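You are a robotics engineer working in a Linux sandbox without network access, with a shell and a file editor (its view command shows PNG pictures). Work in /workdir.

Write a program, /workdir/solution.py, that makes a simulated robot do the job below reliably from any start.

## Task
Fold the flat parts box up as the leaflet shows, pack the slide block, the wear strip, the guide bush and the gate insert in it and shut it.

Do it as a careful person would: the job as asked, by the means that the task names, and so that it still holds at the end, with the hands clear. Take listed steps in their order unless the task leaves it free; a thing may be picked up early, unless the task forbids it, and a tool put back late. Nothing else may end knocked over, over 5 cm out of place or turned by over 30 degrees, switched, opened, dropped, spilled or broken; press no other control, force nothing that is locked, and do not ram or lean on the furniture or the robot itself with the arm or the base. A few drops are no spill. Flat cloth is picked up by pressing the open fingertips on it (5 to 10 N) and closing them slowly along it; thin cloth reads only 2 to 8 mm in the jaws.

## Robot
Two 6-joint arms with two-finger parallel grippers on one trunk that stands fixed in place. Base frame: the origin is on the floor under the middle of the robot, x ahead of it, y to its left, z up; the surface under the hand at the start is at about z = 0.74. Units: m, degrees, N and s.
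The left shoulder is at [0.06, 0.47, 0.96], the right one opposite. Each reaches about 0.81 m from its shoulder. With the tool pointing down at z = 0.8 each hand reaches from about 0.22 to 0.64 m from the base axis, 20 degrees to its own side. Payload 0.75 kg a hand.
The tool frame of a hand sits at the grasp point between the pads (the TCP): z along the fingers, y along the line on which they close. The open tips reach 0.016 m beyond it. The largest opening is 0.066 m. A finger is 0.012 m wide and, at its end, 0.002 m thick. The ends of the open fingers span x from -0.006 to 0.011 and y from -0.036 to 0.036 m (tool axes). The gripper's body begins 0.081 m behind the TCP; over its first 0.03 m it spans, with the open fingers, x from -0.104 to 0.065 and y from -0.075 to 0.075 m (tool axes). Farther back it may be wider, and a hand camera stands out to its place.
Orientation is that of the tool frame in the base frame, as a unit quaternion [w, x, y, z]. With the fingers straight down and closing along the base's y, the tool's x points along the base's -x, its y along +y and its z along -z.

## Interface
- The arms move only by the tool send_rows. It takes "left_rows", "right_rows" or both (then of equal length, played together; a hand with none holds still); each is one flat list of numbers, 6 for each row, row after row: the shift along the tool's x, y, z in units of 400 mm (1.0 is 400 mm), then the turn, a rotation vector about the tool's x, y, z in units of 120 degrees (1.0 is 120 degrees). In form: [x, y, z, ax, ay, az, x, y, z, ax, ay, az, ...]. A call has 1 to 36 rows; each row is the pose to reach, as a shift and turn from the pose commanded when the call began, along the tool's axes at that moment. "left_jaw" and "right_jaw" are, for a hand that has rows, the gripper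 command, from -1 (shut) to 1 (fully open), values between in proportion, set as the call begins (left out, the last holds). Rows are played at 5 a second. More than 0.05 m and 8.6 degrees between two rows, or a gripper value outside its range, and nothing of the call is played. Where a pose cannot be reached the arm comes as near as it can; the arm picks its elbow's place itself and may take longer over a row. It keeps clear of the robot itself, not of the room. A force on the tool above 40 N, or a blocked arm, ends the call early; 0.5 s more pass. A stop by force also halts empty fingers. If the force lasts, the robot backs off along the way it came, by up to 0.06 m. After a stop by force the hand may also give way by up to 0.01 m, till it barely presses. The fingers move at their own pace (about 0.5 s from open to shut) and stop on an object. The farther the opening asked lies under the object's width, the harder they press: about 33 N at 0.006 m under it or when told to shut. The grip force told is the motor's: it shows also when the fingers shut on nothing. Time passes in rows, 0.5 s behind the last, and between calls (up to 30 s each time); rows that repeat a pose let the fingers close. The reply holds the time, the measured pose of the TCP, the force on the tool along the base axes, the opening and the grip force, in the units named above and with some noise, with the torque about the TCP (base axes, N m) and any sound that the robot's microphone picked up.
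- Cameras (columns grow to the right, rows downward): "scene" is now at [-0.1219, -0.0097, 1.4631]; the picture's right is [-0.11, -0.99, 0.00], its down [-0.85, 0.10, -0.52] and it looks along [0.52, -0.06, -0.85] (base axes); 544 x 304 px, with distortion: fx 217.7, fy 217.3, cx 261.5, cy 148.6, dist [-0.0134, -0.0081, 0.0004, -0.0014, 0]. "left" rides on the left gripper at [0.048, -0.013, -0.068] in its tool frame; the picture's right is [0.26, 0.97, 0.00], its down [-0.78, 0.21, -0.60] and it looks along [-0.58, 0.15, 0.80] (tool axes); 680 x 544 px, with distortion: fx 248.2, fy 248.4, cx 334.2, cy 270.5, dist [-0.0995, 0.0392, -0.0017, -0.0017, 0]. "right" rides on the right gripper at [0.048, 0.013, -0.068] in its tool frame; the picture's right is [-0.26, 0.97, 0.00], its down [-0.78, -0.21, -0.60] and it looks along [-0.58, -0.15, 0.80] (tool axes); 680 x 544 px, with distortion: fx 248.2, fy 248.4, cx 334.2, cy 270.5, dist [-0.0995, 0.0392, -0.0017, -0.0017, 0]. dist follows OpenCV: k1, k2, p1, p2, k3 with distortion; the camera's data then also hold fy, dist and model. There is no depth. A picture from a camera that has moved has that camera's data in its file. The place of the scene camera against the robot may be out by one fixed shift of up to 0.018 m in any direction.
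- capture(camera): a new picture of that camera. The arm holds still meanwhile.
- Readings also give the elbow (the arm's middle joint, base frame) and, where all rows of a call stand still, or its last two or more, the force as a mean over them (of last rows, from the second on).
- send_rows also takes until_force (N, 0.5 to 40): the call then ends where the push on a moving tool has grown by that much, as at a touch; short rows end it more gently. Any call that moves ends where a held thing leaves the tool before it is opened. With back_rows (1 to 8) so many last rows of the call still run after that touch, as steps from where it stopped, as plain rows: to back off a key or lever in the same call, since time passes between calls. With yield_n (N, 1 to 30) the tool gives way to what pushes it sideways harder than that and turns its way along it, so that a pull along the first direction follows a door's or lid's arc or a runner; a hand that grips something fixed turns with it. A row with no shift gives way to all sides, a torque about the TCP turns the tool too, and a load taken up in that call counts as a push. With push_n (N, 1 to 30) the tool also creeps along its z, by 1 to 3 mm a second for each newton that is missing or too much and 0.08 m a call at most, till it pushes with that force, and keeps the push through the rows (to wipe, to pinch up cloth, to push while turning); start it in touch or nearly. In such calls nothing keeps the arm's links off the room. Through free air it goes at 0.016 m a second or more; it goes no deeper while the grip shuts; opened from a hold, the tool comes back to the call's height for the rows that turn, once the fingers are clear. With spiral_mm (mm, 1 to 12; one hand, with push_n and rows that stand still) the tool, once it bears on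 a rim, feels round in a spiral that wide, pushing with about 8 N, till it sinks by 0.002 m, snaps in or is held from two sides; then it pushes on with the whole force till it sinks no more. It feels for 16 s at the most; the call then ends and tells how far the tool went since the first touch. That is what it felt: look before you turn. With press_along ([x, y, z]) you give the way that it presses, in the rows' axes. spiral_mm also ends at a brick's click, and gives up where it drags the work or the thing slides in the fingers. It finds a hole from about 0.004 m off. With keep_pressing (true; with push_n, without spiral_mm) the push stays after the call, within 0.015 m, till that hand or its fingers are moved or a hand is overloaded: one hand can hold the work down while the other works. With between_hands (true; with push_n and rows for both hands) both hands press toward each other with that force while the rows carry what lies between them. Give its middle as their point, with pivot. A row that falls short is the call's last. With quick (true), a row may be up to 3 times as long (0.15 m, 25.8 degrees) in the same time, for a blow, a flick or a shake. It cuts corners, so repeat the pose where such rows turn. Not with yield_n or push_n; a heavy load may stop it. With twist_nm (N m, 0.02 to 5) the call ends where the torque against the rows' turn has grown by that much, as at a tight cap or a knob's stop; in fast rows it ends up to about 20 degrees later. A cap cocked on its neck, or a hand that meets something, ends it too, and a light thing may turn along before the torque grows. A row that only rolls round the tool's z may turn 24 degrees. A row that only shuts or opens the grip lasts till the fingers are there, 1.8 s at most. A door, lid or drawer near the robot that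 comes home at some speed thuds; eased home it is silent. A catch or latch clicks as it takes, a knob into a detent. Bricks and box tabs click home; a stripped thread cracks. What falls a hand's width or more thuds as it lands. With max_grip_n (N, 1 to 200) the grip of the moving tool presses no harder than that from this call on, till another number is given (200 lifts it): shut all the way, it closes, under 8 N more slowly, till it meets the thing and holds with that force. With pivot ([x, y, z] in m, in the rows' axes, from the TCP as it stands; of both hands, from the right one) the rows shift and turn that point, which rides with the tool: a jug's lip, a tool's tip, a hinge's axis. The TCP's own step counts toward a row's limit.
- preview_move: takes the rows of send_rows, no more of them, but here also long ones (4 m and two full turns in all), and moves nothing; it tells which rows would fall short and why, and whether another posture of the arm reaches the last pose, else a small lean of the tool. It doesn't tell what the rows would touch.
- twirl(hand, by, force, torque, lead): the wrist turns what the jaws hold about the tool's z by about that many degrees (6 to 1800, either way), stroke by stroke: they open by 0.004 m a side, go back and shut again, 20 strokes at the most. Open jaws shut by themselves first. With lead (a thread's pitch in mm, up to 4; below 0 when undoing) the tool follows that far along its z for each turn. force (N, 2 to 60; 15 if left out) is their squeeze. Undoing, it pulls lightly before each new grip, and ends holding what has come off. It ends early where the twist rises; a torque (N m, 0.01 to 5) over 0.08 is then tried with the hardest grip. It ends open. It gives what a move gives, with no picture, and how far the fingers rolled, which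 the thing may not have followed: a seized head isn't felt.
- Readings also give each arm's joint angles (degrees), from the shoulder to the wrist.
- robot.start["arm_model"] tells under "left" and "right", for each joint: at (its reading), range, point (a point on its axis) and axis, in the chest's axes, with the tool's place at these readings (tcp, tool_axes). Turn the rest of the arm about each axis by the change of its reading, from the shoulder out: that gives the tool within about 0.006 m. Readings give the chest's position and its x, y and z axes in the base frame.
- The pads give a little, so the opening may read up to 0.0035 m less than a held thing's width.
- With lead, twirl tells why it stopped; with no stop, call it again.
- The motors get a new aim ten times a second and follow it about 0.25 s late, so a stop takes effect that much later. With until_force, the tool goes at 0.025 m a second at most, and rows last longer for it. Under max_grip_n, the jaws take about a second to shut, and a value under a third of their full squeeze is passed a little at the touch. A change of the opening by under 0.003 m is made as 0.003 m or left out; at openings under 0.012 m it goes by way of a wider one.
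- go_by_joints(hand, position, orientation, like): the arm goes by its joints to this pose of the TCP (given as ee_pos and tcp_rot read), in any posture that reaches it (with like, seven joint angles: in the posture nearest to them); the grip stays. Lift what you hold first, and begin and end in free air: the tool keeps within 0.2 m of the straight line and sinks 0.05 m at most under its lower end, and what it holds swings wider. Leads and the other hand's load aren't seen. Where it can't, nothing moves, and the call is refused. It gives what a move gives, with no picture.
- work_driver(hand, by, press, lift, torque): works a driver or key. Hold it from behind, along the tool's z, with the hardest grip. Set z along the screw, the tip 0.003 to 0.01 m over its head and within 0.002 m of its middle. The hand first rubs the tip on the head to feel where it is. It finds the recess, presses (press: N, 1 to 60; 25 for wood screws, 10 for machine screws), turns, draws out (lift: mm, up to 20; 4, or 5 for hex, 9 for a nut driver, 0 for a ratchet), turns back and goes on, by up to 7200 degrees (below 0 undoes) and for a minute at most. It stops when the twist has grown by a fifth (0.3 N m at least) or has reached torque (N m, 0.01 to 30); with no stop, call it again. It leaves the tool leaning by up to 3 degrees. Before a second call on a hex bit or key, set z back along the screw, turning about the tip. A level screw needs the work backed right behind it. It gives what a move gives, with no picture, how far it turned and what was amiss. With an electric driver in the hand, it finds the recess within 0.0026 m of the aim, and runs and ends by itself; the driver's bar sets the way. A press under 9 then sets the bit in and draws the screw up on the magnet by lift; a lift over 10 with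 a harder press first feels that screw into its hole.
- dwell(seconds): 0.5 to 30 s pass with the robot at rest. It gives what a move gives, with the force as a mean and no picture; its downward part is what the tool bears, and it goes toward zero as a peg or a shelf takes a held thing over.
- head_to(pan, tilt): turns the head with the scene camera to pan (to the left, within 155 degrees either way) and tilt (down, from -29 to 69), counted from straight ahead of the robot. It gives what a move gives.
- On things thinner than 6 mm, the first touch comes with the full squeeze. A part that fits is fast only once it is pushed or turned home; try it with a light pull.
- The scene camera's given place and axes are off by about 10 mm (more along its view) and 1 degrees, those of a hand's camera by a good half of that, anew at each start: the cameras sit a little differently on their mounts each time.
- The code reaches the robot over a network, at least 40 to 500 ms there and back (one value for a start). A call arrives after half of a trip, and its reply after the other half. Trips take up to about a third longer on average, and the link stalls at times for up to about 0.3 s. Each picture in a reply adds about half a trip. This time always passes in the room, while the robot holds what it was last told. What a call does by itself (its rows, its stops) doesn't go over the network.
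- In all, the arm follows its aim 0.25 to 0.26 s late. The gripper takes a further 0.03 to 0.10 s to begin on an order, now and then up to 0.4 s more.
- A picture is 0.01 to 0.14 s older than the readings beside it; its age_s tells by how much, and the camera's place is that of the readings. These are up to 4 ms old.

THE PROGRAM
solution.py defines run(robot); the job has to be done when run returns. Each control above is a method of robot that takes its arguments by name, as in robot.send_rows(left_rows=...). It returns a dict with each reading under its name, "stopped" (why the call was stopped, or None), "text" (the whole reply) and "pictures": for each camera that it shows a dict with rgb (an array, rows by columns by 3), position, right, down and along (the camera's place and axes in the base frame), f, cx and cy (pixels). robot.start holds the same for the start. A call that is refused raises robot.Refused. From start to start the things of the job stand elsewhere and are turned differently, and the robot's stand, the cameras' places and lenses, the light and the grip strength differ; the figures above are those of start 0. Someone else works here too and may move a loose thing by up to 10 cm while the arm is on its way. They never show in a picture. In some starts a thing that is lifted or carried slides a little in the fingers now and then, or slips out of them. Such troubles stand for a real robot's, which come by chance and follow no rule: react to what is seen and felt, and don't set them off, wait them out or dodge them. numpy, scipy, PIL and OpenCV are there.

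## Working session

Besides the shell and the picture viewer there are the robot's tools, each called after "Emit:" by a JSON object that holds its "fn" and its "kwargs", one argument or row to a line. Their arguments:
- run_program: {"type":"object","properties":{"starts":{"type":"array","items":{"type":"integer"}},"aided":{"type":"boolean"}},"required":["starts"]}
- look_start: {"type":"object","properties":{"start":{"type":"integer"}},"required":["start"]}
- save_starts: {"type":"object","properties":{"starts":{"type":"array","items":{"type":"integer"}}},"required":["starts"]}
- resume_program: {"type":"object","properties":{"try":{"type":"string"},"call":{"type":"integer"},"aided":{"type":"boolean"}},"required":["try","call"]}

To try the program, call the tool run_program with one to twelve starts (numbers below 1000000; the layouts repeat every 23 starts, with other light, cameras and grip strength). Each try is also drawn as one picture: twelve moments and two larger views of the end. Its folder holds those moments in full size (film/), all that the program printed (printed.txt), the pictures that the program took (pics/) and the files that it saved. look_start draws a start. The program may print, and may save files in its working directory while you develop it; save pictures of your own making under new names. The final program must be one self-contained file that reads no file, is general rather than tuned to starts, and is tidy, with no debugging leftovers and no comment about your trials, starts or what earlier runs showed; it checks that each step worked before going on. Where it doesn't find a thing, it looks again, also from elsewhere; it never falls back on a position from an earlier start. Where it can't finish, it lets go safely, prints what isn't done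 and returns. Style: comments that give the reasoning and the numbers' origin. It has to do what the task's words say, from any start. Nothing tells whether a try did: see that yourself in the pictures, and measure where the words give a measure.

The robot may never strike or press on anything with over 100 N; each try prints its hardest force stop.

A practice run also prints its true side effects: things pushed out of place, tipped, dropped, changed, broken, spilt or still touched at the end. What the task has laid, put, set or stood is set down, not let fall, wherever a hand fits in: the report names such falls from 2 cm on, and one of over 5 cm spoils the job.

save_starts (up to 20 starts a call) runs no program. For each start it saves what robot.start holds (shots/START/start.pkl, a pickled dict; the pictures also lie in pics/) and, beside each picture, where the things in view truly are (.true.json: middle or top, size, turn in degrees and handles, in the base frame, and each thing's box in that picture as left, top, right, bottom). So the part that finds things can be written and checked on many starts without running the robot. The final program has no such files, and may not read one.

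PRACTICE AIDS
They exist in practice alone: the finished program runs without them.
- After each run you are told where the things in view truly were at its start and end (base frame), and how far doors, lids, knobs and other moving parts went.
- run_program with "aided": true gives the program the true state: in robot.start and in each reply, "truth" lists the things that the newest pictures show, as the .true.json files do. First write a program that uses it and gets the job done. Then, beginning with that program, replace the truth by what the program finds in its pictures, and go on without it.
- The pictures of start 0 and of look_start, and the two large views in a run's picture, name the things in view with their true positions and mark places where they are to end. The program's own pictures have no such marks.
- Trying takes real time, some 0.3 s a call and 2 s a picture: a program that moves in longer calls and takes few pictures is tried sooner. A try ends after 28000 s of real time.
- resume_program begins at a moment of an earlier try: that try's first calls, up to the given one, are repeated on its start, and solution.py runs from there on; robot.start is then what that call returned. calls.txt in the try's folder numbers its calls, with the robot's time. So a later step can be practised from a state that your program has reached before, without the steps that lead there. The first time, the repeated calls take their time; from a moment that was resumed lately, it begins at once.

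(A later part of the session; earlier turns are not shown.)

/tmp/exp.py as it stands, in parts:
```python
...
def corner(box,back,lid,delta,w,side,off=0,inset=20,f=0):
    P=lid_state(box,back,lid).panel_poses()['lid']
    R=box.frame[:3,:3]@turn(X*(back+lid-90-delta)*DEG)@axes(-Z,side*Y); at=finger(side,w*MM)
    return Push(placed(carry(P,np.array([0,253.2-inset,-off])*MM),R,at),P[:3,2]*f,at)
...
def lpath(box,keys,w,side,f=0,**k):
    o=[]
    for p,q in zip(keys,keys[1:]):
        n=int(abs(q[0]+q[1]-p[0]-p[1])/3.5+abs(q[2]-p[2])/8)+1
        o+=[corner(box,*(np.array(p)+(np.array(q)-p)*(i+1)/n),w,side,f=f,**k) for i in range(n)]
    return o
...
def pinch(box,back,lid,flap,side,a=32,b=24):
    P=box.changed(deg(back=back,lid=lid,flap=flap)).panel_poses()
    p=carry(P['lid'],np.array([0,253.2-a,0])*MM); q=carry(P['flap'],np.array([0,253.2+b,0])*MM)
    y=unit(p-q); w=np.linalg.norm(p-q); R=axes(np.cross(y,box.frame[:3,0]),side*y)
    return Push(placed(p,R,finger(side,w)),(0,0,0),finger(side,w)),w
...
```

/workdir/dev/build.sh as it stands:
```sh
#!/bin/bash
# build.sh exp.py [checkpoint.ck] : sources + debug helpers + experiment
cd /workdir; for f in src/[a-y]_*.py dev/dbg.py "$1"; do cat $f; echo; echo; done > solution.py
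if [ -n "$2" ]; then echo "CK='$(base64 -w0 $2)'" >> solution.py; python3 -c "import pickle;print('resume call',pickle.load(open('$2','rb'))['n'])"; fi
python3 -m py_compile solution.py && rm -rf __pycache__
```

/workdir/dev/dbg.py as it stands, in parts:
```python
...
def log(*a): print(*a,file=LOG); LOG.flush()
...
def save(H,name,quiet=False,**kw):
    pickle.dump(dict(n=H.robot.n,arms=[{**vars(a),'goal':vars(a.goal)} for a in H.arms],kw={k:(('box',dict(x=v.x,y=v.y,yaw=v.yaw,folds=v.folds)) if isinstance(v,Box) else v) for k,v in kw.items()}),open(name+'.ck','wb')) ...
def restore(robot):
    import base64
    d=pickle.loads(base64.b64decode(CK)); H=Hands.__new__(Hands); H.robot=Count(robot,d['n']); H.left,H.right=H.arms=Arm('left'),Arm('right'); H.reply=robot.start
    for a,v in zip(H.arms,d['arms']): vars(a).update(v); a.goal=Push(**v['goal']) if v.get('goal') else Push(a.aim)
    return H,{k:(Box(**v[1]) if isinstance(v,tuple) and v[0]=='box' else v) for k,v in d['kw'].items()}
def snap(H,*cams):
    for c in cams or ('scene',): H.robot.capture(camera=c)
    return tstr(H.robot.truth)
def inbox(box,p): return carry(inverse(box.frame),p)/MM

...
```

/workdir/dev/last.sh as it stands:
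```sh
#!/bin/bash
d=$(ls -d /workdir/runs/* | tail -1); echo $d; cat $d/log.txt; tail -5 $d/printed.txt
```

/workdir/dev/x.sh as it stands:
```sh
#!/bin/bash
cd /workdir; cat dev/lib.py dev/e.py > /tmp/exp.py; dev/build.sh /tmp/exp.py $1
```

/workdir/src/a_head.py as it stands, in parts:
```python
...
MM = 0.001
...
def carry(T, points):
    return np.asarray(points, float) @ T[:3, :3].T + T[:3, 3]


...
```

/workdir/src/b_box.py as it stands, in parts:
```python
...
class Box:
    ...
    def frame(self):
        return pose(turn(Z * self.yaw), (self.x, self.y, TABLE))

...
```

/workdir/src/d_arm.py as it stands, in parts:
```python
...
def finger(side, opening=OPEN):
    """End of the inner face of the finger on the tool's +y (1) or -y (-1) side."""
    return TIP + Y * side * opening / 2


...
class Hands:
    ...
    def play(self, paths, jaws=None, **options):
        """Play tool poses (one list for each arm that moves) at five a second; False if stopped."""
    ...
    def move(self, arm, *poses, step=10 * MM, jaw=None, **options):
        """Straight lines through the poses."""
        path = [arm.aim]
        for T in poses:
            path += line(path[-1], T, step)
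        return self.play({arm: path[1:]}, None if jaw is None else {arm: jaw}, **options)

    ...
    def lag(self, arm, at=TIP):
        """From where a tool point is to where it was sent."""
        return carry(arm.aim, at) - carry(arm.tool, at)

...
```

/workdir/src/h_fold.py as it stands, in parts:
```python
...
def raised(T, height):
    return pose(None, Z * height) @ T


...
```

```bash
cd /workdir; dev/last.sh | grep -v -e "^   \[" -e "ck " -e carried -e "down" -e width | sed -e 's/WT=8[0-9] //; s/IW=9[0-9] //; s/FW=90 //' | cut -c1-220 | head -90
```

```text
/workdir/runs/068_start0
[349 -95 742 y-162 t0] FLAP=100 LW=96 RW=91 RBE=62 LBE=82 LS=89 RS=91 WT=82
seen [338.0 -97.1 y-161.3] RS=91 LS=90 FW=92 RBE=62 LBE=83 RFE=90 LFE=90 FLAP=51 RW=91 LW=96 fit 0.67 | true [345 -98 742 y-161 t0] FLAP=52 LW=96 RW=91 RBE=62 LBE=82 LS=89 RS=91
  CHEAT [338.0 -96.7 y-161.4] RS=91 LS=89 FW=93 RBE=62 LBE=84 RFE=90 LFE=90 FLAP=51 RW=91 LW=96 fit 0.64
seen [337.1 -97.6 y-161.3] RS=90 LS=89 FW=93 RBE=63 LBE=83 RFE=90 LFE=90 FLAP=51 RW=91 LW=96 fit 0.81 | true [345 -98 742 y-161 t0] RBE=62 RS=91 RW=91 LBE=82 WT=82 IW=97 LS=89
[330 -92 742 y-153 t0] RBE=156 RS=92 LBE=82 RW=91 LS=89 [ 5.9  6.7 -1.7] [-0.6  2.   2.4]
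seen [320.3 -92.3 y-153.3] RS=91 LS=90 FW=93 RBE=85 LBE=82 RFE=90 LFE=90 FLAP=52 RW=90 LW=96 fit 0.89 | true [328 -93 742 y-153 t0] RBE=84 RS=92 LBE=82 RW=91 WT=82 IW=97 LS=89
shift by right side 29.563947258377564
seen [319.7 -91.8 y-153.4] RS=91 LS=90 FW=93 RBE=85 LBE=82 RFE=90 LFE=90 FLAP=52 RW=90 LW=96 fit 0.74 | true [328 -93 742 y-153 t0] RS=92 RBE=84 WT=82 IW=97 LBE=82 LS=89 RW=91
  CHEAT [319.8 -92.0 y-153.4] RS=91 LS=89 RBE=85 LBE=82 RFE=90 LFE=90 FLAP=52 RW=91 LW=96 fit 0.73
seen [328.5 -109.2 y-157.6] RS=91 LS=90 RBE=84 LBE=81 RFE=90 LFE=90 FLAP=52 RW=91 LW=96 fit 0.73 | true [336 -111 742 y-158 t0] RS=91 RBE=84 WT=82 IW=97 FW=90 LBE=82 LS=89 RW=91
  CHEAT [328.5 -109.1 y-157.6] RS=91 LS=89 RBE=84 LBE=81 RFE=90 LFE=90 FLAP=52 RW=91 LW=96 fit 0.74
wear strip ease 6 room 9 w 28 lean 22 camera up False
guide bush ease 10 room 8 w 36 lean 12 camera up False
gate insert ease 11 room 8 w 34 lean 12 camera up False
CHECKPOINT packed 731 t=1062
flap ease 12.759544904307035
seen [330.1 -110.0 y-157.8] RS=91 LS=90 FW=91 RBE=84 LBE=81 RFE=90 LFE=90 FLAP=52 RW=90 LW=96 fit 0.50 | true [336 -111 741 y-158 t0] FLAP=51 LW=96 RW=91 LBE=82 RBE=84 LS=89 RS=91
  CHEAT [330.1 -110.0 y-157.9] RS=92 LS=90 RBE=84 LBE=82 RFE=90 LFE=90 FLAP=52 RW=90 LW=95 fit 0.51
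[337 -111 741 y-158 t0] FLAP=52 LID=11 LW=96 RW=91 BW=87 LBE=89 RBE=89 LS=89 [ 1.8 -0.6 -0.1]
[338 -112 741 y-158 t0] FLAP=52 LW=96 RW=91 BW=36 LBE=84 RBE=86 LS=89 RS=90 WT=82
CHECKPOINT lifted 745 t=1086
[338 -112 741 y-158 t0] FLAP=52 LW=96 RW=91 BW=36 LBE=84 RBE=86 LS=89 RS=90 IW=97
(75, 12, 30) [338 -112 741 y-158 t0] FLAP=52 LID=5 LW=96 RW=91 BW=79 LBE=89 RBE=89 LS=89 RS=90 [-1.1  0.1 -0.3] [ 1.8  0.  -6.4]
(89, 28, 50) [338 -112 741 y-158 t0] FLAP=52 LID=24 LW=96 RW=91 BW=90 LBE=90 RBE=90 LS=89 [-1.6  1.6 -0.1] [-7.  -7.1  2.1]
(90, 55, 93) [338 -112 741 y-158 t0] LID=52 FLAP=51 LW=96 RW=91 BW=90 LS=89 LBE=90 [-2.1  0.2 -1. ] [ 1.8 -0.7  4.2]
open [338 -112 741 y-158 t0] FLAP=51 LID=54 LW=96 RW=91 LS=89 RS=90 BW=90 [ 0.1  0.4 -0.7]
CHECKPOINT corner 763 t=1113
65 [338 -112 741 y-158 t0] FLAP=55 LID=56 LW=96 RW=91 LS=89 RS=90 BW=90 [ 2.  -1.5 -0.8] 0.0493 0.4
80 [338 -112 741 y-158 t0] FLAP=63 LID=59 LW=96 RW=91 LS=89 RS=90 BW=88 [ 2.4 -2.2 -1.8] 0.0455 0.0
92 [338 -112 741 y-158 t0] FLAP=64 LID=65 LW=96 RW=91 LS=89 RS=90 BW=83 [ 2.7 -2.9 -1.4] 0.0416 0.7
104 [338 -112 741 y-158 t0] FLAP=71 LID=65 LW=96 RW=91 LS=89 RS=90 BW=83 [ 3.3 -4.9 -2. ] 0.0378 0.8
65 [338 -112 741 y-158 t0] FLAP=74 LID=72 LW=95 RW=91 LS=89 RS=90 BW=85 [ 3.5 -4.6 -1.8] [-4.3 -8.9  2.1]
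73 [338 -112 741 y-158 t0] FLAP=75 LID=78 LW=94 RW=91 LS=89 RS=90 BW=86 [ 3.9 -5.2 -1.9] [ -5.3 -10.    2.3]
79 [338 -112 741 y-158 t0] FLAP=74 FW=89 LID=79 LW=94 RW=91 LS=89 RS=90 BW=86 [  4.   -7.2 -10.7] [-6.2 -9.7 13.8]
(90, 80, 70) [338 -114 741 y-157 t0] FLAP=52 LID=84 LW=94 RW=90 LS=89 RS=90 BW=87 [ 3.2 -2.6  1.3] [ 7.  12.9 -2.9]
(90, 83, 95) [338 -114 741 y-157 t0] FLAP=50 LID=85 LW=94 RW=90 LS=89 RS=90 BW=88 [ 2.3 -2.6 -0.5] [ 7.   9.6 -2.4]
(90, 91, 92) [338 -114 741 y-157 t0] FLAP=12 LID=88 LW=94 LS=89 RW=90 RS=90 BW=90 [ 2.1 -4.2 -6. ] [-6.6 -8.4 11.3]
[338 -114 741 y-157 t0] FLAP=10 LID=88 LW=94 LS=89 RW=90 RS=90 BW=90 [ 2.3 -4.1 -5.1] [-6.4 -7.8 14.5]
[338 -114 741 y-157 t0] FLAP=33 LID=51 LW=94 RW=90 LS=89 RS=90 LBE=86
[338 -114 741 y-157 t0] FLAP=33 LID=51 LW=94 RW=90 LS=89 RS=90 LBE=86
CHECKPOINT shut 790 t=1138
```

```bash
cd /workdir; cat > dev/e.py <<'E'
def run(robot):
    H,kw=restore(robot); box=kw['box']; a=H.right; l=H.left; side=kw['side']; Yb=box.frame[:3,1]
    def pn(back,lid,f,F):
        p,w=pinch(box,back,lid,f,side,b=26); p.force=Yb*F; return p,w
    for b,f,F in ((89,65,.3),(87,78,.7),(85,90,1.1),(84,102,1.5)):
        p,w=pn(b,146-b,f,F); H.play({a:[p]*2},{a:w}); log(f,snap(H,'right'),H.lag(a)/MM,a.width,H.reply['right_grasp_force'])
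    H.play({a:[pn(84,u,102,1.5)[0] for u in (65,68,71,73)]}); log(snap(H,'right'),H.lag(a)/MM,inbox(box,carry(a.tool,finger(-side,a.width))))
    for t in (79,84):
        H.play({a:[pn(84,u,102,1.5)[0] for u in (t-4,t-2,t)]}); log(t,snap(H,'right'),H.lag(a)/MM,a.force,inbox(box,carry(a.tool,finger(-side,a.width))))
    last=(85,83,46)
    for k in ((87,83,70),(88,85,95),(89,93,92)):
        H.play({a:lpath(box,[last,k],w/MM,side,1,inset=32)}); last=k; log(k,snap(H,'right'),H.lag(a)/MM,a.force)
    H.play({a:[corner(box,*last,w/MM,side,f=f,inset=32) for f in (4,6,6)]}); log(snap(H,'right'),H.lag(a)/MM,a.force)
    H.move(a,raised(a.aim,.03),step=4*MM); H.move(a,raised(a.aim,.1)); log(snap(H,'right')); H.robot.dwell(seconds=20); log(snap(H,'right'))
    save(H,'shut',box=box)
E
dev/x.sh runs/068_start0/corner.ck
```

```text
resume call 763
```

Emit:
{"fn": "resume_program", "kwargs": {
  "try": "068_start0",
  "call": 763,
  "aided": true
}}

```text
start 0: the program ran to its end; ended at 1159 s after 27 calls; force stops 0; side effects: none; picture: runs/069_start0/film.png
truly, at the start (base frame, m): flat parts box middle [0.352, -0.146, 0.741], turned -98.0 degrees; slide block middle [0.473, 0.059, 0.761], turned 160.0 degrees; flat parts box inside top [0.354, -0.146, 0.743], turned -98.0 degrees; wear strip middle [0.417, 0.172, 0.76], turned 160.0 degrees; guide bush middle [0.387, 0.091, 0.761], turned 160.0 degrees; gate insert middle [0.503, 0.14, 0.76], turned 160.0 degrees; flat parts box right side middle [0.336, -0.261, 0.741], turned to 0.0 degrees (shut 90.0, open 0.0); flat parts box back wall middle [0.448, -0.159, 0.741], turned to -0.0 degrees (shut 90.0, open 0.0); flat parts box right back ear middle [0.431, -0.274, 0.741], turned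 to 0.0 degrees (shut 90.0, open 0.0); flat parts box front wall middle [0.257, -0.132, 0.741], turned to -0.0 degrees (shut 90.0, open 0.0); flat parts box right front ear middle [0.239, -0.247, 0.741], turned to -0.0 degrees (shut 90.0, open 0.0); grey kit board middle [0.449, 0.123, 0.746], turned 160.0 degrees; flat parts box wall top middle [0.23, -0.128, 0.741], turned to -0.0 degrees (shut 90.0, open 0.0); flat parts box left side middle [0.369, -0.031, 0.741], turned to 0.0 degrees (shut 90.0, open 0.0); flat parts box lid middle [0.538, -0.172, 0.741], turned to 0.0 degrees (shut 90.0, open 0.0); flat parts box right lid wing middle [0.526, -0.277, 0.741], turned to 0.0 degrees (shut 90.0, open 0.0)
truly, at the end (base frame, m): flat parts box middle [0.341, -0.117, 0.741], turned -158.0 degrees; slide block middle [0.384, -0.125, 0.752], turned 112.0 degrees; flat parts box inside top [0.341, -0.118, 0.743], turned -158.0 degrees; wear strip middle [0.318, -0.153, 0.751], turned 112.0 degrees; guide bush middle [0.365, -0.081, 0.752], turned -158.0 degrees; gate insert middle [0.298, -0.106, 0.751], turned -158.0 degrees; flat parts box wall top middle [0.315, -0.053, 0.791], turned to 81.0 degrees (shut 90.0, open 0.0); flat parts box lid middle [0.343, -0.123, 0.788], turned to 94.6 degrees (shut 90.0, open 0.0); flat parts box inner wall middle [0.317, -0.057, 0.767], turned to 98.4 degrees (shut 90.0, open 0.0); flat parts box front wall middle [0.314, -0.05, 0.766], turned to 89.5 degrees (shut 90.0, open 0.0); flat parts box lid flap middle [0.318, -0.061, 0.765], turned to 84.6 degrees (shut 90.0, open 0.0); flat parts box left lid wing middle [0.422, -0.089, 0.769], turned to 93.5 degrees (shut 90.0, open 0.0); flat parts box right lid wing middle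 [0.262, -0.154, 0.769], turned to 89.7 degrees (shut 90.0, open 0.0); flat parts box left side middle [0.426, -0.083, 0.766], turned to 89.6 degrees (shut 90.0, open 0.0); flat parts box right side middle [0.256, -0.151, 0.766], turned to 90.2 degrees (shut 90.0, open 0.0); flat parts box back wall middle [0.368, -0.184, 0.766], turned to 87.5 degrees (shut 90.0, open 0.0)
truly, parts that move: flat parts box right side turns from 90 (shut) to 0 (open) degrees: 0 at the start, 0 to 91.6 on the way, 90.2 at the end; flat parts box back wall turns from 90 (shut) to 0 (open) degrees: -0 at the start, -0.1 to 90.5 on the way, 87.5 at the end; flat parts box right back ear turns from 90 (shut) to 0 (open) degrees: 0 at the start, 0 to 155.6 on the way, 90 at the end; flat parts box front wall turns from 90 (shut) to 0 (open) degrees: -0 at the start, -0 to 89.5 on the way, 89.5 at the end; flat parts box right front ear turns from 90 (shut) to 0 (open) degrees: -0 at the start, -0 to -0 on the way, -0 at the end; flat parts box wall top turns from 90 (shut) to 0 (open) degrees: -0 at the start, -0 to 81.9 on the way, 81 at the end; flat parts box left side turns from 90 (shut) to 0 (open) degrees: 0 at the start, 0 to 89.6 on the way, 89.6 at the end; flat parts box lid turns from 90 (shut) to 0 (open) degrees: 0 at the start, -0.1 to 94.6 on the way, 94.6 at the end
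```

```bash
cd /workdir; dev/last.sh | sed -e 's/WT=8[0-9] //; s/IW=9[0-9] //; s/FW=90 //' | cut -c1-220 | head -90
```

```text
/workdir/runs/069_start0
65 [338 -112 741 y-158 t0] FLAP=58 LID=57 LW=96 RW=91 LS=89 RS=90 BW=90 [ 1.4 -0.9 -1. ] 0.0504 0.3
78 [338 -112 741 y-158 t0] FLAP=65 LID=63 LW=96 RW=91 LS=89 RS=90 BW=85 [ 1.2 -0.8 -1.2] 0.0476 0.6
90 [338 -112 741 y-158 t0] FLAP=79 LID=64 LW=96 RW=91 LS=89 RS=90 BW=83 [ 1.  -0.6 -1.5] 0.0437 1.0
102 [339 -113 741 y-158 t0] FLAP=91 LID=64 LW=96 RW=91 LS=89 RS=90 BW=83 [ 0.5 -0.6 -2.4] 0.0392 1.3
[339 -113 741 y-158 t0] FLAP=91 LID=73 LW=94 RW=90 LS=89 RS=90 BW=85 [ 1.2 -2.5 -1.8] [  0.3 -54.9  78.4]
79 [339 -113 741 y-158 t0] FLAP=93 LID=78 LW=94 RW=90 LS=89 RS=90 BW=86 [ 1.  -2.1 -2.4] [ -7.3 -10.3   1.5] [  0.3 -56.6  65.4]
84 [341 -117 741 y-158 t0] FLAP=93 LID=82 LW=94 RW=90 LS=89 RS=90 BW=86 [-0.6  0.2 -1.9] [ -6.3 -11.2   2.8] [ -0.4 -54.4  53.5]
(87, 83, 70) [341 -117 741 y-158 t0] FLAP=92 LID=84 LW=94 RW=90 LS=89 RS=90 BW=87 [-0.5 -0.4  1.3] [ 6.9 11.8 -2.4]
(88, 85, 95) [341 -117 741 y-158 t0] FLAP=91 LID=86 LW=94 RW=90 LS=89 RS=90 BW=87 [-0.6 -0.6 -0.5] [ 7.4  8.2 -2.7]
(89, 93, 92) [341 -117 741 y-158 t0] FLAP=86 LID=94 LW=94 LS=89 RW=90 RS=90 BW=88 [ 0.1 -1.  -1.1] [-4.6 -8.8  2.7]
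[341 -117 741 y-158 t0] FLAP=85 LID=95 LW=94 LS=90 RW=90 RS=90 BW=88 [ 0.  -0.9  1. ] [-4.8 -7.   6.3]
[341 -117 741 y-158 t0] LID=95 FLAP=85 LW=94 RW=90 LS=90 RS=90 BW=88
[341 -117 741 y-158 t0] LID=95 FLAP=85 LW=94 RW=90 LS=90 RS=90 BW=88
CHECKPOINT shut 790 t=1138
```

```bash
cd /workdir; ls; ls src dev; wc -l src/* dev/*.py
```

```text
dev
pics
runs
shots
solution.py
src
start0
dev:
armfit.py
base0.py
build.sh
dbg.py
e.py
fit0.py
kin.py
last.sh
layouts.py
lib.py
load.py
mont.py
old_fold.py
ortho.py
util0.py
x.sh

src:
a_head.py
b_box.py
c_view.py
d_arm.py
e_see.py
f_survey.py
g_follow.py
h_fold.py
k_pack.py
   82 src/a_head.py
  126 src/b_box.py
  108 src/c_view.py
  249 src/d_arm.py
  162 src/e_see.py
   73 src/f_survey.py
   73 src/g_follow.py
  212 src/h_fold.py
   46 src/k_pack.py
   41 dev/armfit.py
   39 dev/base0.py
   80 dev/dbg.py
   15 dev/e.py
   28 dev/fit0.py
   45 dev/kin.py
    8 dev/layouts.py
  296 dev/lib.py
   15 dev/load.py
   15 dev/mont.py
  109 dev/old_fold.py
   14 dev/ortho.py
   14 dev/util0.py
 1850 total
```

```bash
cd /workdir; cat src/a_head.py src/b_box.py src/c_view.py
```

```text
import numpy as np
import cv2
from scipy.ndimage import map_coordinates
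from scipy.spatial.transform import Rotation

MM = 0.001
DEG = np.pi / 180
X, Y, Z = np.eye(3)
TABLE = 0.74


class GiveUp(Exception):
    """A step cannot be finished; the text says which."""


# ---------------------------------------------------------------- rigid motions
def unit(v):
    v = np.asarray(v, float)
    return v / np.linalg.norm(v)


def turn(rotvec):
    """Rotation matrix of a rotation vector (Rodrigues)."""
    x, y, z = rotvec
    a = (x * x + y * y + z * z) ** 0.5
    if a < 1e-12:
        return np.eye(3)
    K = np.array([[0, -z, y], [z, 0, -x], [-y, x, 0]]) / a
    return np.eye(3) + np.sin(a) * K + (1 - np.cos(a)) * K @ K


def rotvec_of(R):
    return Rotation.from_matrix(R).as_rotvec()


def pose(R=None, p=(0, 0, 0)):
    T = np.eye(4)
    T[:3, :3] = np.eye(3) if R is None else R
    T[:3, 3] = p
    return T


def inverse(T):
    return pose(T[:3, :3].T, -T[:3, :3].T @ T[:3, 3])


def carry(T, points):
    return np.asarray(points, float) @ T[:3, :3].T + T[:3, 3]


def nudge(v):
    """Pose of a small shift v[:3] and turn v[3:]."""
    return pose(turn(v[3:]), v[:3])


def about(point, rotvec):
    """Turn about an axis through a point."""
    R = turn(rotvec)
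    return pose(R, point - R @ point)


def axes(z, y):
    """Tool axes with the fingers along z, closing as nearly along y as that allows."""
    z = unit(z)
    y = unit(y - z * np.dot(y, z))
    return np.column_stack([np.cross(y, z), y, z])


def wrap(angle):
    return (angle + np.pi) % (2 * np.pi) - np.pi


def least_squares(residuals, x, steps=4, h=1e-5):
    """Gauss-Newton; returns the solution and its covariance."""
    x = np.array(x, float)
    for _ in range(steps):
        r = residuals(x)
        J = np.column_stack([(residuals(x + h * e) - r) / h for e in np.eye(len(x))])
        covariance = np.linalg.inv(J.T @ J)
        x -= covariance @ J.T @ r
    return x, covariance


# ---------------------------------------------------------------- the box
# Box axes: origin on the table under the floor's middle, X to the box's right, Y toward the
# lid. The die-cut outline (mm) was measured on rectified pictures of the flat blank.
CARD = 2.8 * MM


def both_sides(points):
    """Whole outline from its right half."""
    return points + [(-x, y) for x, y in points[::-1]]


# name: parent, direction away from the crease, the crease's distance along it, convex pieces
PANELS = {
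    "floor": (None, None, 0, [both_sides([(91.4, -71.4), (91.4, 71.4)])]),
    "front": ("floor", -Y, 71.4, [both_sides([(91.8, -120.4), (91.8, -71.4)])]),
    "top": ("front", -Y, 120.4, [both_sides([(87.7, -127.4), (87.7, -120.4)])]),
    "inner": ("top", -Y, 127.4, [both_sides([(84.6, -172.5), (87.7, -127.4)])] + [
        [(s * 34, -175.4), (s * 66, -175.4), (s * 68, -172.5), (s * 32, -172.5)] for s in (1, -1)]),
    "back": ("floor", Y, 71.4, [both_sides([(91.4, 71.4), (91.4, 120.4)])]),
    "lid": ("back", Y, 120.4, [both_sides([(87, 120.4), (87, 253.2)])]),
    "flap": ("lid", Y, 253.2, [both_sides([(81, 253.2), (71, 294)])]),
}
SIDES = {"right": 1, "left": -1}
for _name, _s in SIDES.items():
    for _panel, _parent, _out, _crease, _outline in (
        ("side", "floor", _s * X, 91.4, [(91.4, -68.1), (140.7, -68.1), (140.7, 68.1), (91.4, 68.1)]),
        ("front ear", _name + " side", -Y, 68,
         [(94.5, -127.2), (128.6, -127.2), (138.8, -107), (138.8, -68), (94.5, -68)]),
        ("back ear", _name + " side", Y, 68,
         [(94.5, 68), (138.8, 68), (138.8, 104.4), (128.8, 124), (94.5, 124)]),
        ("wing", "lid", _s * X, 87,
         [(87, 126), (96, 128.4), (106.4, 136.6), (117.3, 151.3), (127.8, 171), (127.8, 230.3), (87, 246.7)]),
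    ):
        PANELS[f"{_name} {_panel}"] = (_parent, _out, _crease, [[(_s * x, y) for x, y in _outline]])
CREASES = list(PANELS)[1:]
SLOTS = [[(s * 31.8, -66.8), (s * 68.3, -66.8), (s * 68.3, -62.3), (s * 31.8, -62.3)] for s in (1, -1)]


def crease_line(name):
    """A point on a crease and its axis in the flat blank; a positive turn folds inward."""
    _, out, distance, _ = PANELS[name]
    return out * distance * MM + Z * CARD / 2, np.cross(out, Z)


class Box:
    """Where the box stands and how far each crease is folded (radians)."""

    def __init__(self, x, y, yaw, folds=None):
        self.x, self.y, self.yaw = x, y, yaw
        self.folds = dict.fromkeys(CREASES, 0.0)
        self.folds.update(folds or {})

    def changed(self, folds=None, shift=(0, 0, 0)):
        return Box(self.x + shift[0], self.y + shift[1], self.yaw + shift[2], {**self.folds, **(folds or {})})

    @property
    def frame(self):
        return pose(turn(Z * self.yaw), (self.x, self.y, TABLE))

    def panel_poses(self):
        """For each panel, the motion that takes flat-blank coordinates to the base frame."""
        poses = {"floor": self.frame}
        for name in CREASES:
            point, axis = crease_line(name)
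            poses[name] = poses[PANELS[name][0]] @ about(point, axis * self.folds[name])
        return poses

    def rims(self, panels=PANELS):
        poses = self.panel_poses()
        return np.vstack([carry(poses[name], RIMS[name][0]) for name in panels])


def anticlockwise(outline):
    P = np.array(outline, float) * MM
    Q = np.roll(P, -1, 0)
    return P if np.sum(P[:, 0] * Q[:, 1] - P[:, 1] * Q[:, 0]) > 0 else P[::-1]


def prism(outline):
    """Planes n.p <= d of a convex piece of card; the first is its white face, the second its brown one."""
    P = anticlockwise(outline)
    E = np.roll(P, -1, 0) - P
    N = np.column_stack([E[:, 1], -E[:, 0], 0 * E[:, 0]]) / np.linalg.norm(E, axis=1)[:, None]
    return np.vstack([Z, -Z, N]), np.r_[CARD, 0, np.sum(N[:, :2] * P, 1)]


def rim_points(outlines, spacing=4 * MM):
    """Points on both rims of the cut edges, with the edge's direction."""
    points, directions = [], []
    for outline in outlines:
        P = anticlockwise(outline)
        for a, b in zip(P, np.roll(P, -1, 0)):
            n = max(1, int(np.linalg.norm(b - a) / spacing))
            for z in (CARD, 0):
                points += [np.r_[a + (b - a) * (k + 0.5) / n, z] for k in range(n)]
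                directions += [np.r_[unit(b - a), 0]] * n
    return np.array(points), np.array(directions)


PRISMS = [(name, *prism(piece)) for name in PANELS for piece in PANELS[name][3]]
RIMS = {name: rim_points(PANELS[name][3] + (SLOTS if name == "floor" else [])) for name in PANELS}
NOTHING, WHITE, BROWN, CUT = range(4)


def cast_rays(poses, origin, rays):
    """What each ray from the origin meets first on the box, and how far away."""
    kind = np.full(len(rays), NOTHING)
    depth = np.full(len(rays), np.inf)
    for name, normals, offsets in PRISMS:
        T = poses[name]
        o, d = T[:3, :3].T @ (origin - T[:3, 3]), rays @ T[:3, :3]
        rate = d @ normals.T
        rate[np.abs(rate) < 1e-9] = 1e-9
        t = (offsets - normals @ o) / rate
        entries = np.where(rate < 0, t, -np.inf)
        entry, leave = entries.max(1), np.where(rate > 0, t, np.inf).min(1)
        hit = (entry < leave) & (entry > 0) & (entry < depth)
        face = np.minimum(entries.argmax(1), 2) + 1
        if name == "floor":
            at = (o + d * np.where(hit, entry, 0)[:, None]) / MM
            (x0, y0), _, (x1, y1), _ = SLOTS[0]
            face[(np.abs(at[:, 0]) > x0) & (np.abs(at[:, 0]) < x1) & (at[:, 1] > y0) & (at[:, 1] < y1)] = CUT
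        kind[hit], depth[hit] = face[hit], entry[hit]
    return kind, depth


# ---------------------------------------------------------------- pictures
class View:
    """One picture with its lens and its camera's pose (x right, y down, z along)."""

    def __init__(self, picture):
        self.rgb = np.asarray(picture["rgb"])
        self.focal = np.array([picture["f"], picture.get("fy", picture["f"])])
        self.centre = np.array([picture["cx"], picture["cy"]])
        self.dist = np.array(picture.get("dist", np.zeros(5)), float)
        R = np.column_stack([picture["right"], picture["down"], picture["along"]])
        self.camera = pose(Rotation.from_matrix(R).as_matrix(), picture["position"])
        smooth = cv2.GaussianBlur(self.rgb.astype(np.float32), (0, 0), 0.7)
        # The card's white face is twice as bright in blue as the wood, its own brown back or its
        # cut edge, whatever the colour cast; so the blue channel carries its outline.
        self.blue = smooth[..., 2]
        self.log_blue = {width: cv2.GaussianBlur(np.log(self.blue + 10), (0, 0), width / 2) for width in (2, 4)}
        # The robot is black: wide dark patches hide the scene and their borders are no card edges.
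        brightness = smooth.max(2)
        dark = (brightness < 0.36 * np.percentile(brightness, 92)).astype(np.uint8)
        dark = cv2.morphologyEx(dark, cv2.MORPH_OPEN, np.ones((9, 9), np.uint8))
        self.hidden = cv2.dilate(dark, np.ones((7, 7), np.uint8)) > 0

    def distort(self, xy):
        k1, k2, p1, p2, k3 = self.dist
        x, y = xy[..., 0], xy[..., 1]
        r2 = x * x + y * y
        gain = 1 + r2 * (k1 + r2 * (k2 + r2 * k3))
        return np.stack([x * gain + 2 * p1 * x * y + p2 * (r2 + 2 * x * x),
                         y * gain + 2 * p2 * x * y + p1 * (r2 + 2 * y * y)], -1)

    def project(self, points, camera=None):
        """Pixels of base-frame points; points behind the camera land far outside the picture."""
        camera = self.camera if camera is None else camera
        c = (np.asarray(points, float) - camera[:3, 3]) @ camera[:3, :3]
        xy = np.clip(c[..., :2] / np.maximum(c[..., 2:], 1e-4), -4, 4)
        return np.where(c[..., 2:] > 1e-4, self.distort(xy) * self.focal + self.centre, -1e4)

    def rays(self, pixels, camera=None):
        camera = self.camera if camera is None else camera
        aim = (np.asarray(pixels, float) - self.centre) / self.focal
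        xy = aim.copy()
        for _ in range(25):
            xy += 0.6 * (aim - self.distort(xy))
        d = np.concatenate([xy, np.ones_like(xy[..., :1])], -1)
        return d / np.linalg.norm(d, axis=-1, keepdims=True) @ camera[:3, :3].T

    def shows(self, pixels, border=3):
        """Which pixels lie in the picture and are not covered by the robot."""
        h, w = self.hidden.shape
        u, v = pixels[..., 0], pixels[..., 1]
        inside = (u >= border) & (v >= border) & (u < w - 1 - border) & (v < h - 1 - border)
        return inside & ~self.hidden[np.clip(v + 0.5, 0, h - 1).astype(int), np.clip(u + 0.5, 0, w - 1).astype(int)]

    def sample(self, image, pixels):
        return map_coordinates(image, [pixels[..., 1], pixels[..., 0]], order=1, mode="nearest")


class Outline:
    """The borders of the white face that a view should show for a supposed box."""

    def __init__(self, view, box, camera=None, panels=PANELS):
        self.view = view
        camera = view.camera if camera is None else camera
        poses = box.panel_poses()
        self.panel = np.concatenate([[list(PANELS).index(name)] * len(RIMS[name][0]) for name in panels])
        self.local = np.vstack([RIMS[name][0] for name in panels])
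        self.points = points = np.vstack([carry(poses[name], RIMS[name][0]) for name in panels])
        along = np.vstack([RIMS[name][1] @ poses[name][:3, :3].T for name in panels])
        self.pixels = view.project(points, camera)
        tangent = view.project(points + along * 0.2 * MM, camera) - self.pixels
        self.normals = tangent[:, ::-1] * [1, -1] / (np.linalg.norm(tangent, axis=1)[:, None] + 1e-9)
        self.range = np.linalg.norm(points - camera[:3, 3], axis=1)
        self.keep(view.shows(self.pixels))
        beside = np.vstack([self.pixels - 0.4 * self.normals, self.pixels + 0.4 * self.normals])
        kind, depth = cast_rays(poses, camera[:3, 3], view.rays(beside, camera))
        kind, depth = kind.reshape(2, -1), depth.reshape(2, -1)
        self.normals[kind[1] == WHITE] *= -1
        self.keep(((kind[0] == WHITE) != (kind[1] == WHITE)) & (depth.min(0) > self.range - 3 * MM))

    def keep(self, chosen):
        for field in ("panel", "local", "points", "pixels", "normals", "range"):
            setattr(self, field, getattr(self, field)[chosen])

    def predicted(self, poses, camera):
        T = np.array([poses[name] for name in PANELS])[self.panel]
        return self.view.project(np.einsum("nij,nj->ni", T[:, :3, :3], self.local) + T[:, :3, 3], camera)

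    def snap(self, reach):
        """Move each point along its normal to the best bright-to-dark step within reach pixels."""
        steps = np.arange(-reach - 1.5, reach + 1.6, 0.5)
        lines = self.pixels[:, None] + steps[:, None] * self.normals[:, None]
        aside = (self.normals[:, ::-1] * [1, -1])[:, None]
        level = sum(self.view.sample(self.view.blue, lines + k * aside) for k in (-1, 0, 1)) / 3
        drop = level[:, :-4] - level[:, 4:]
        contrast = drop / (level[:, :-4] + 10)
        merit = drop * np.exp(-0.5 * (steps[2:-2] / (reach + 1)) ** 2) * self.view.shows(lines[:, 2:-2], 1)
        peak = (drop[:, 1:-1] >= drop[:, :-2]) & (drop[:, 1:-1] >= drop[:, 2:])
        best = np.where(peak, merit[:, 1:-1], -1).argmax(1) + 1
        rows = np.arange(len(best))
        a, b, c = (drop[rows, best + k] for k in (-1, 0, 1))
        self.offset = steps[best + 2] + 0.25 * np.clip((a - c) / np.minimum(a - 2 * b + c, -1e-6), -1, 1)
        self.found = (contrast[rows, best] > 0.09) & (merit[rows, best] > 0) & peak[rows, best - 1]
        self.targets = self.pixels + self.offset[:, None] * self.normals

    def misfit(self, poses, camera):
        return np.sum((self.predicted(poses, camera) - self.targets) * self.normals, 1) * self.found
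```

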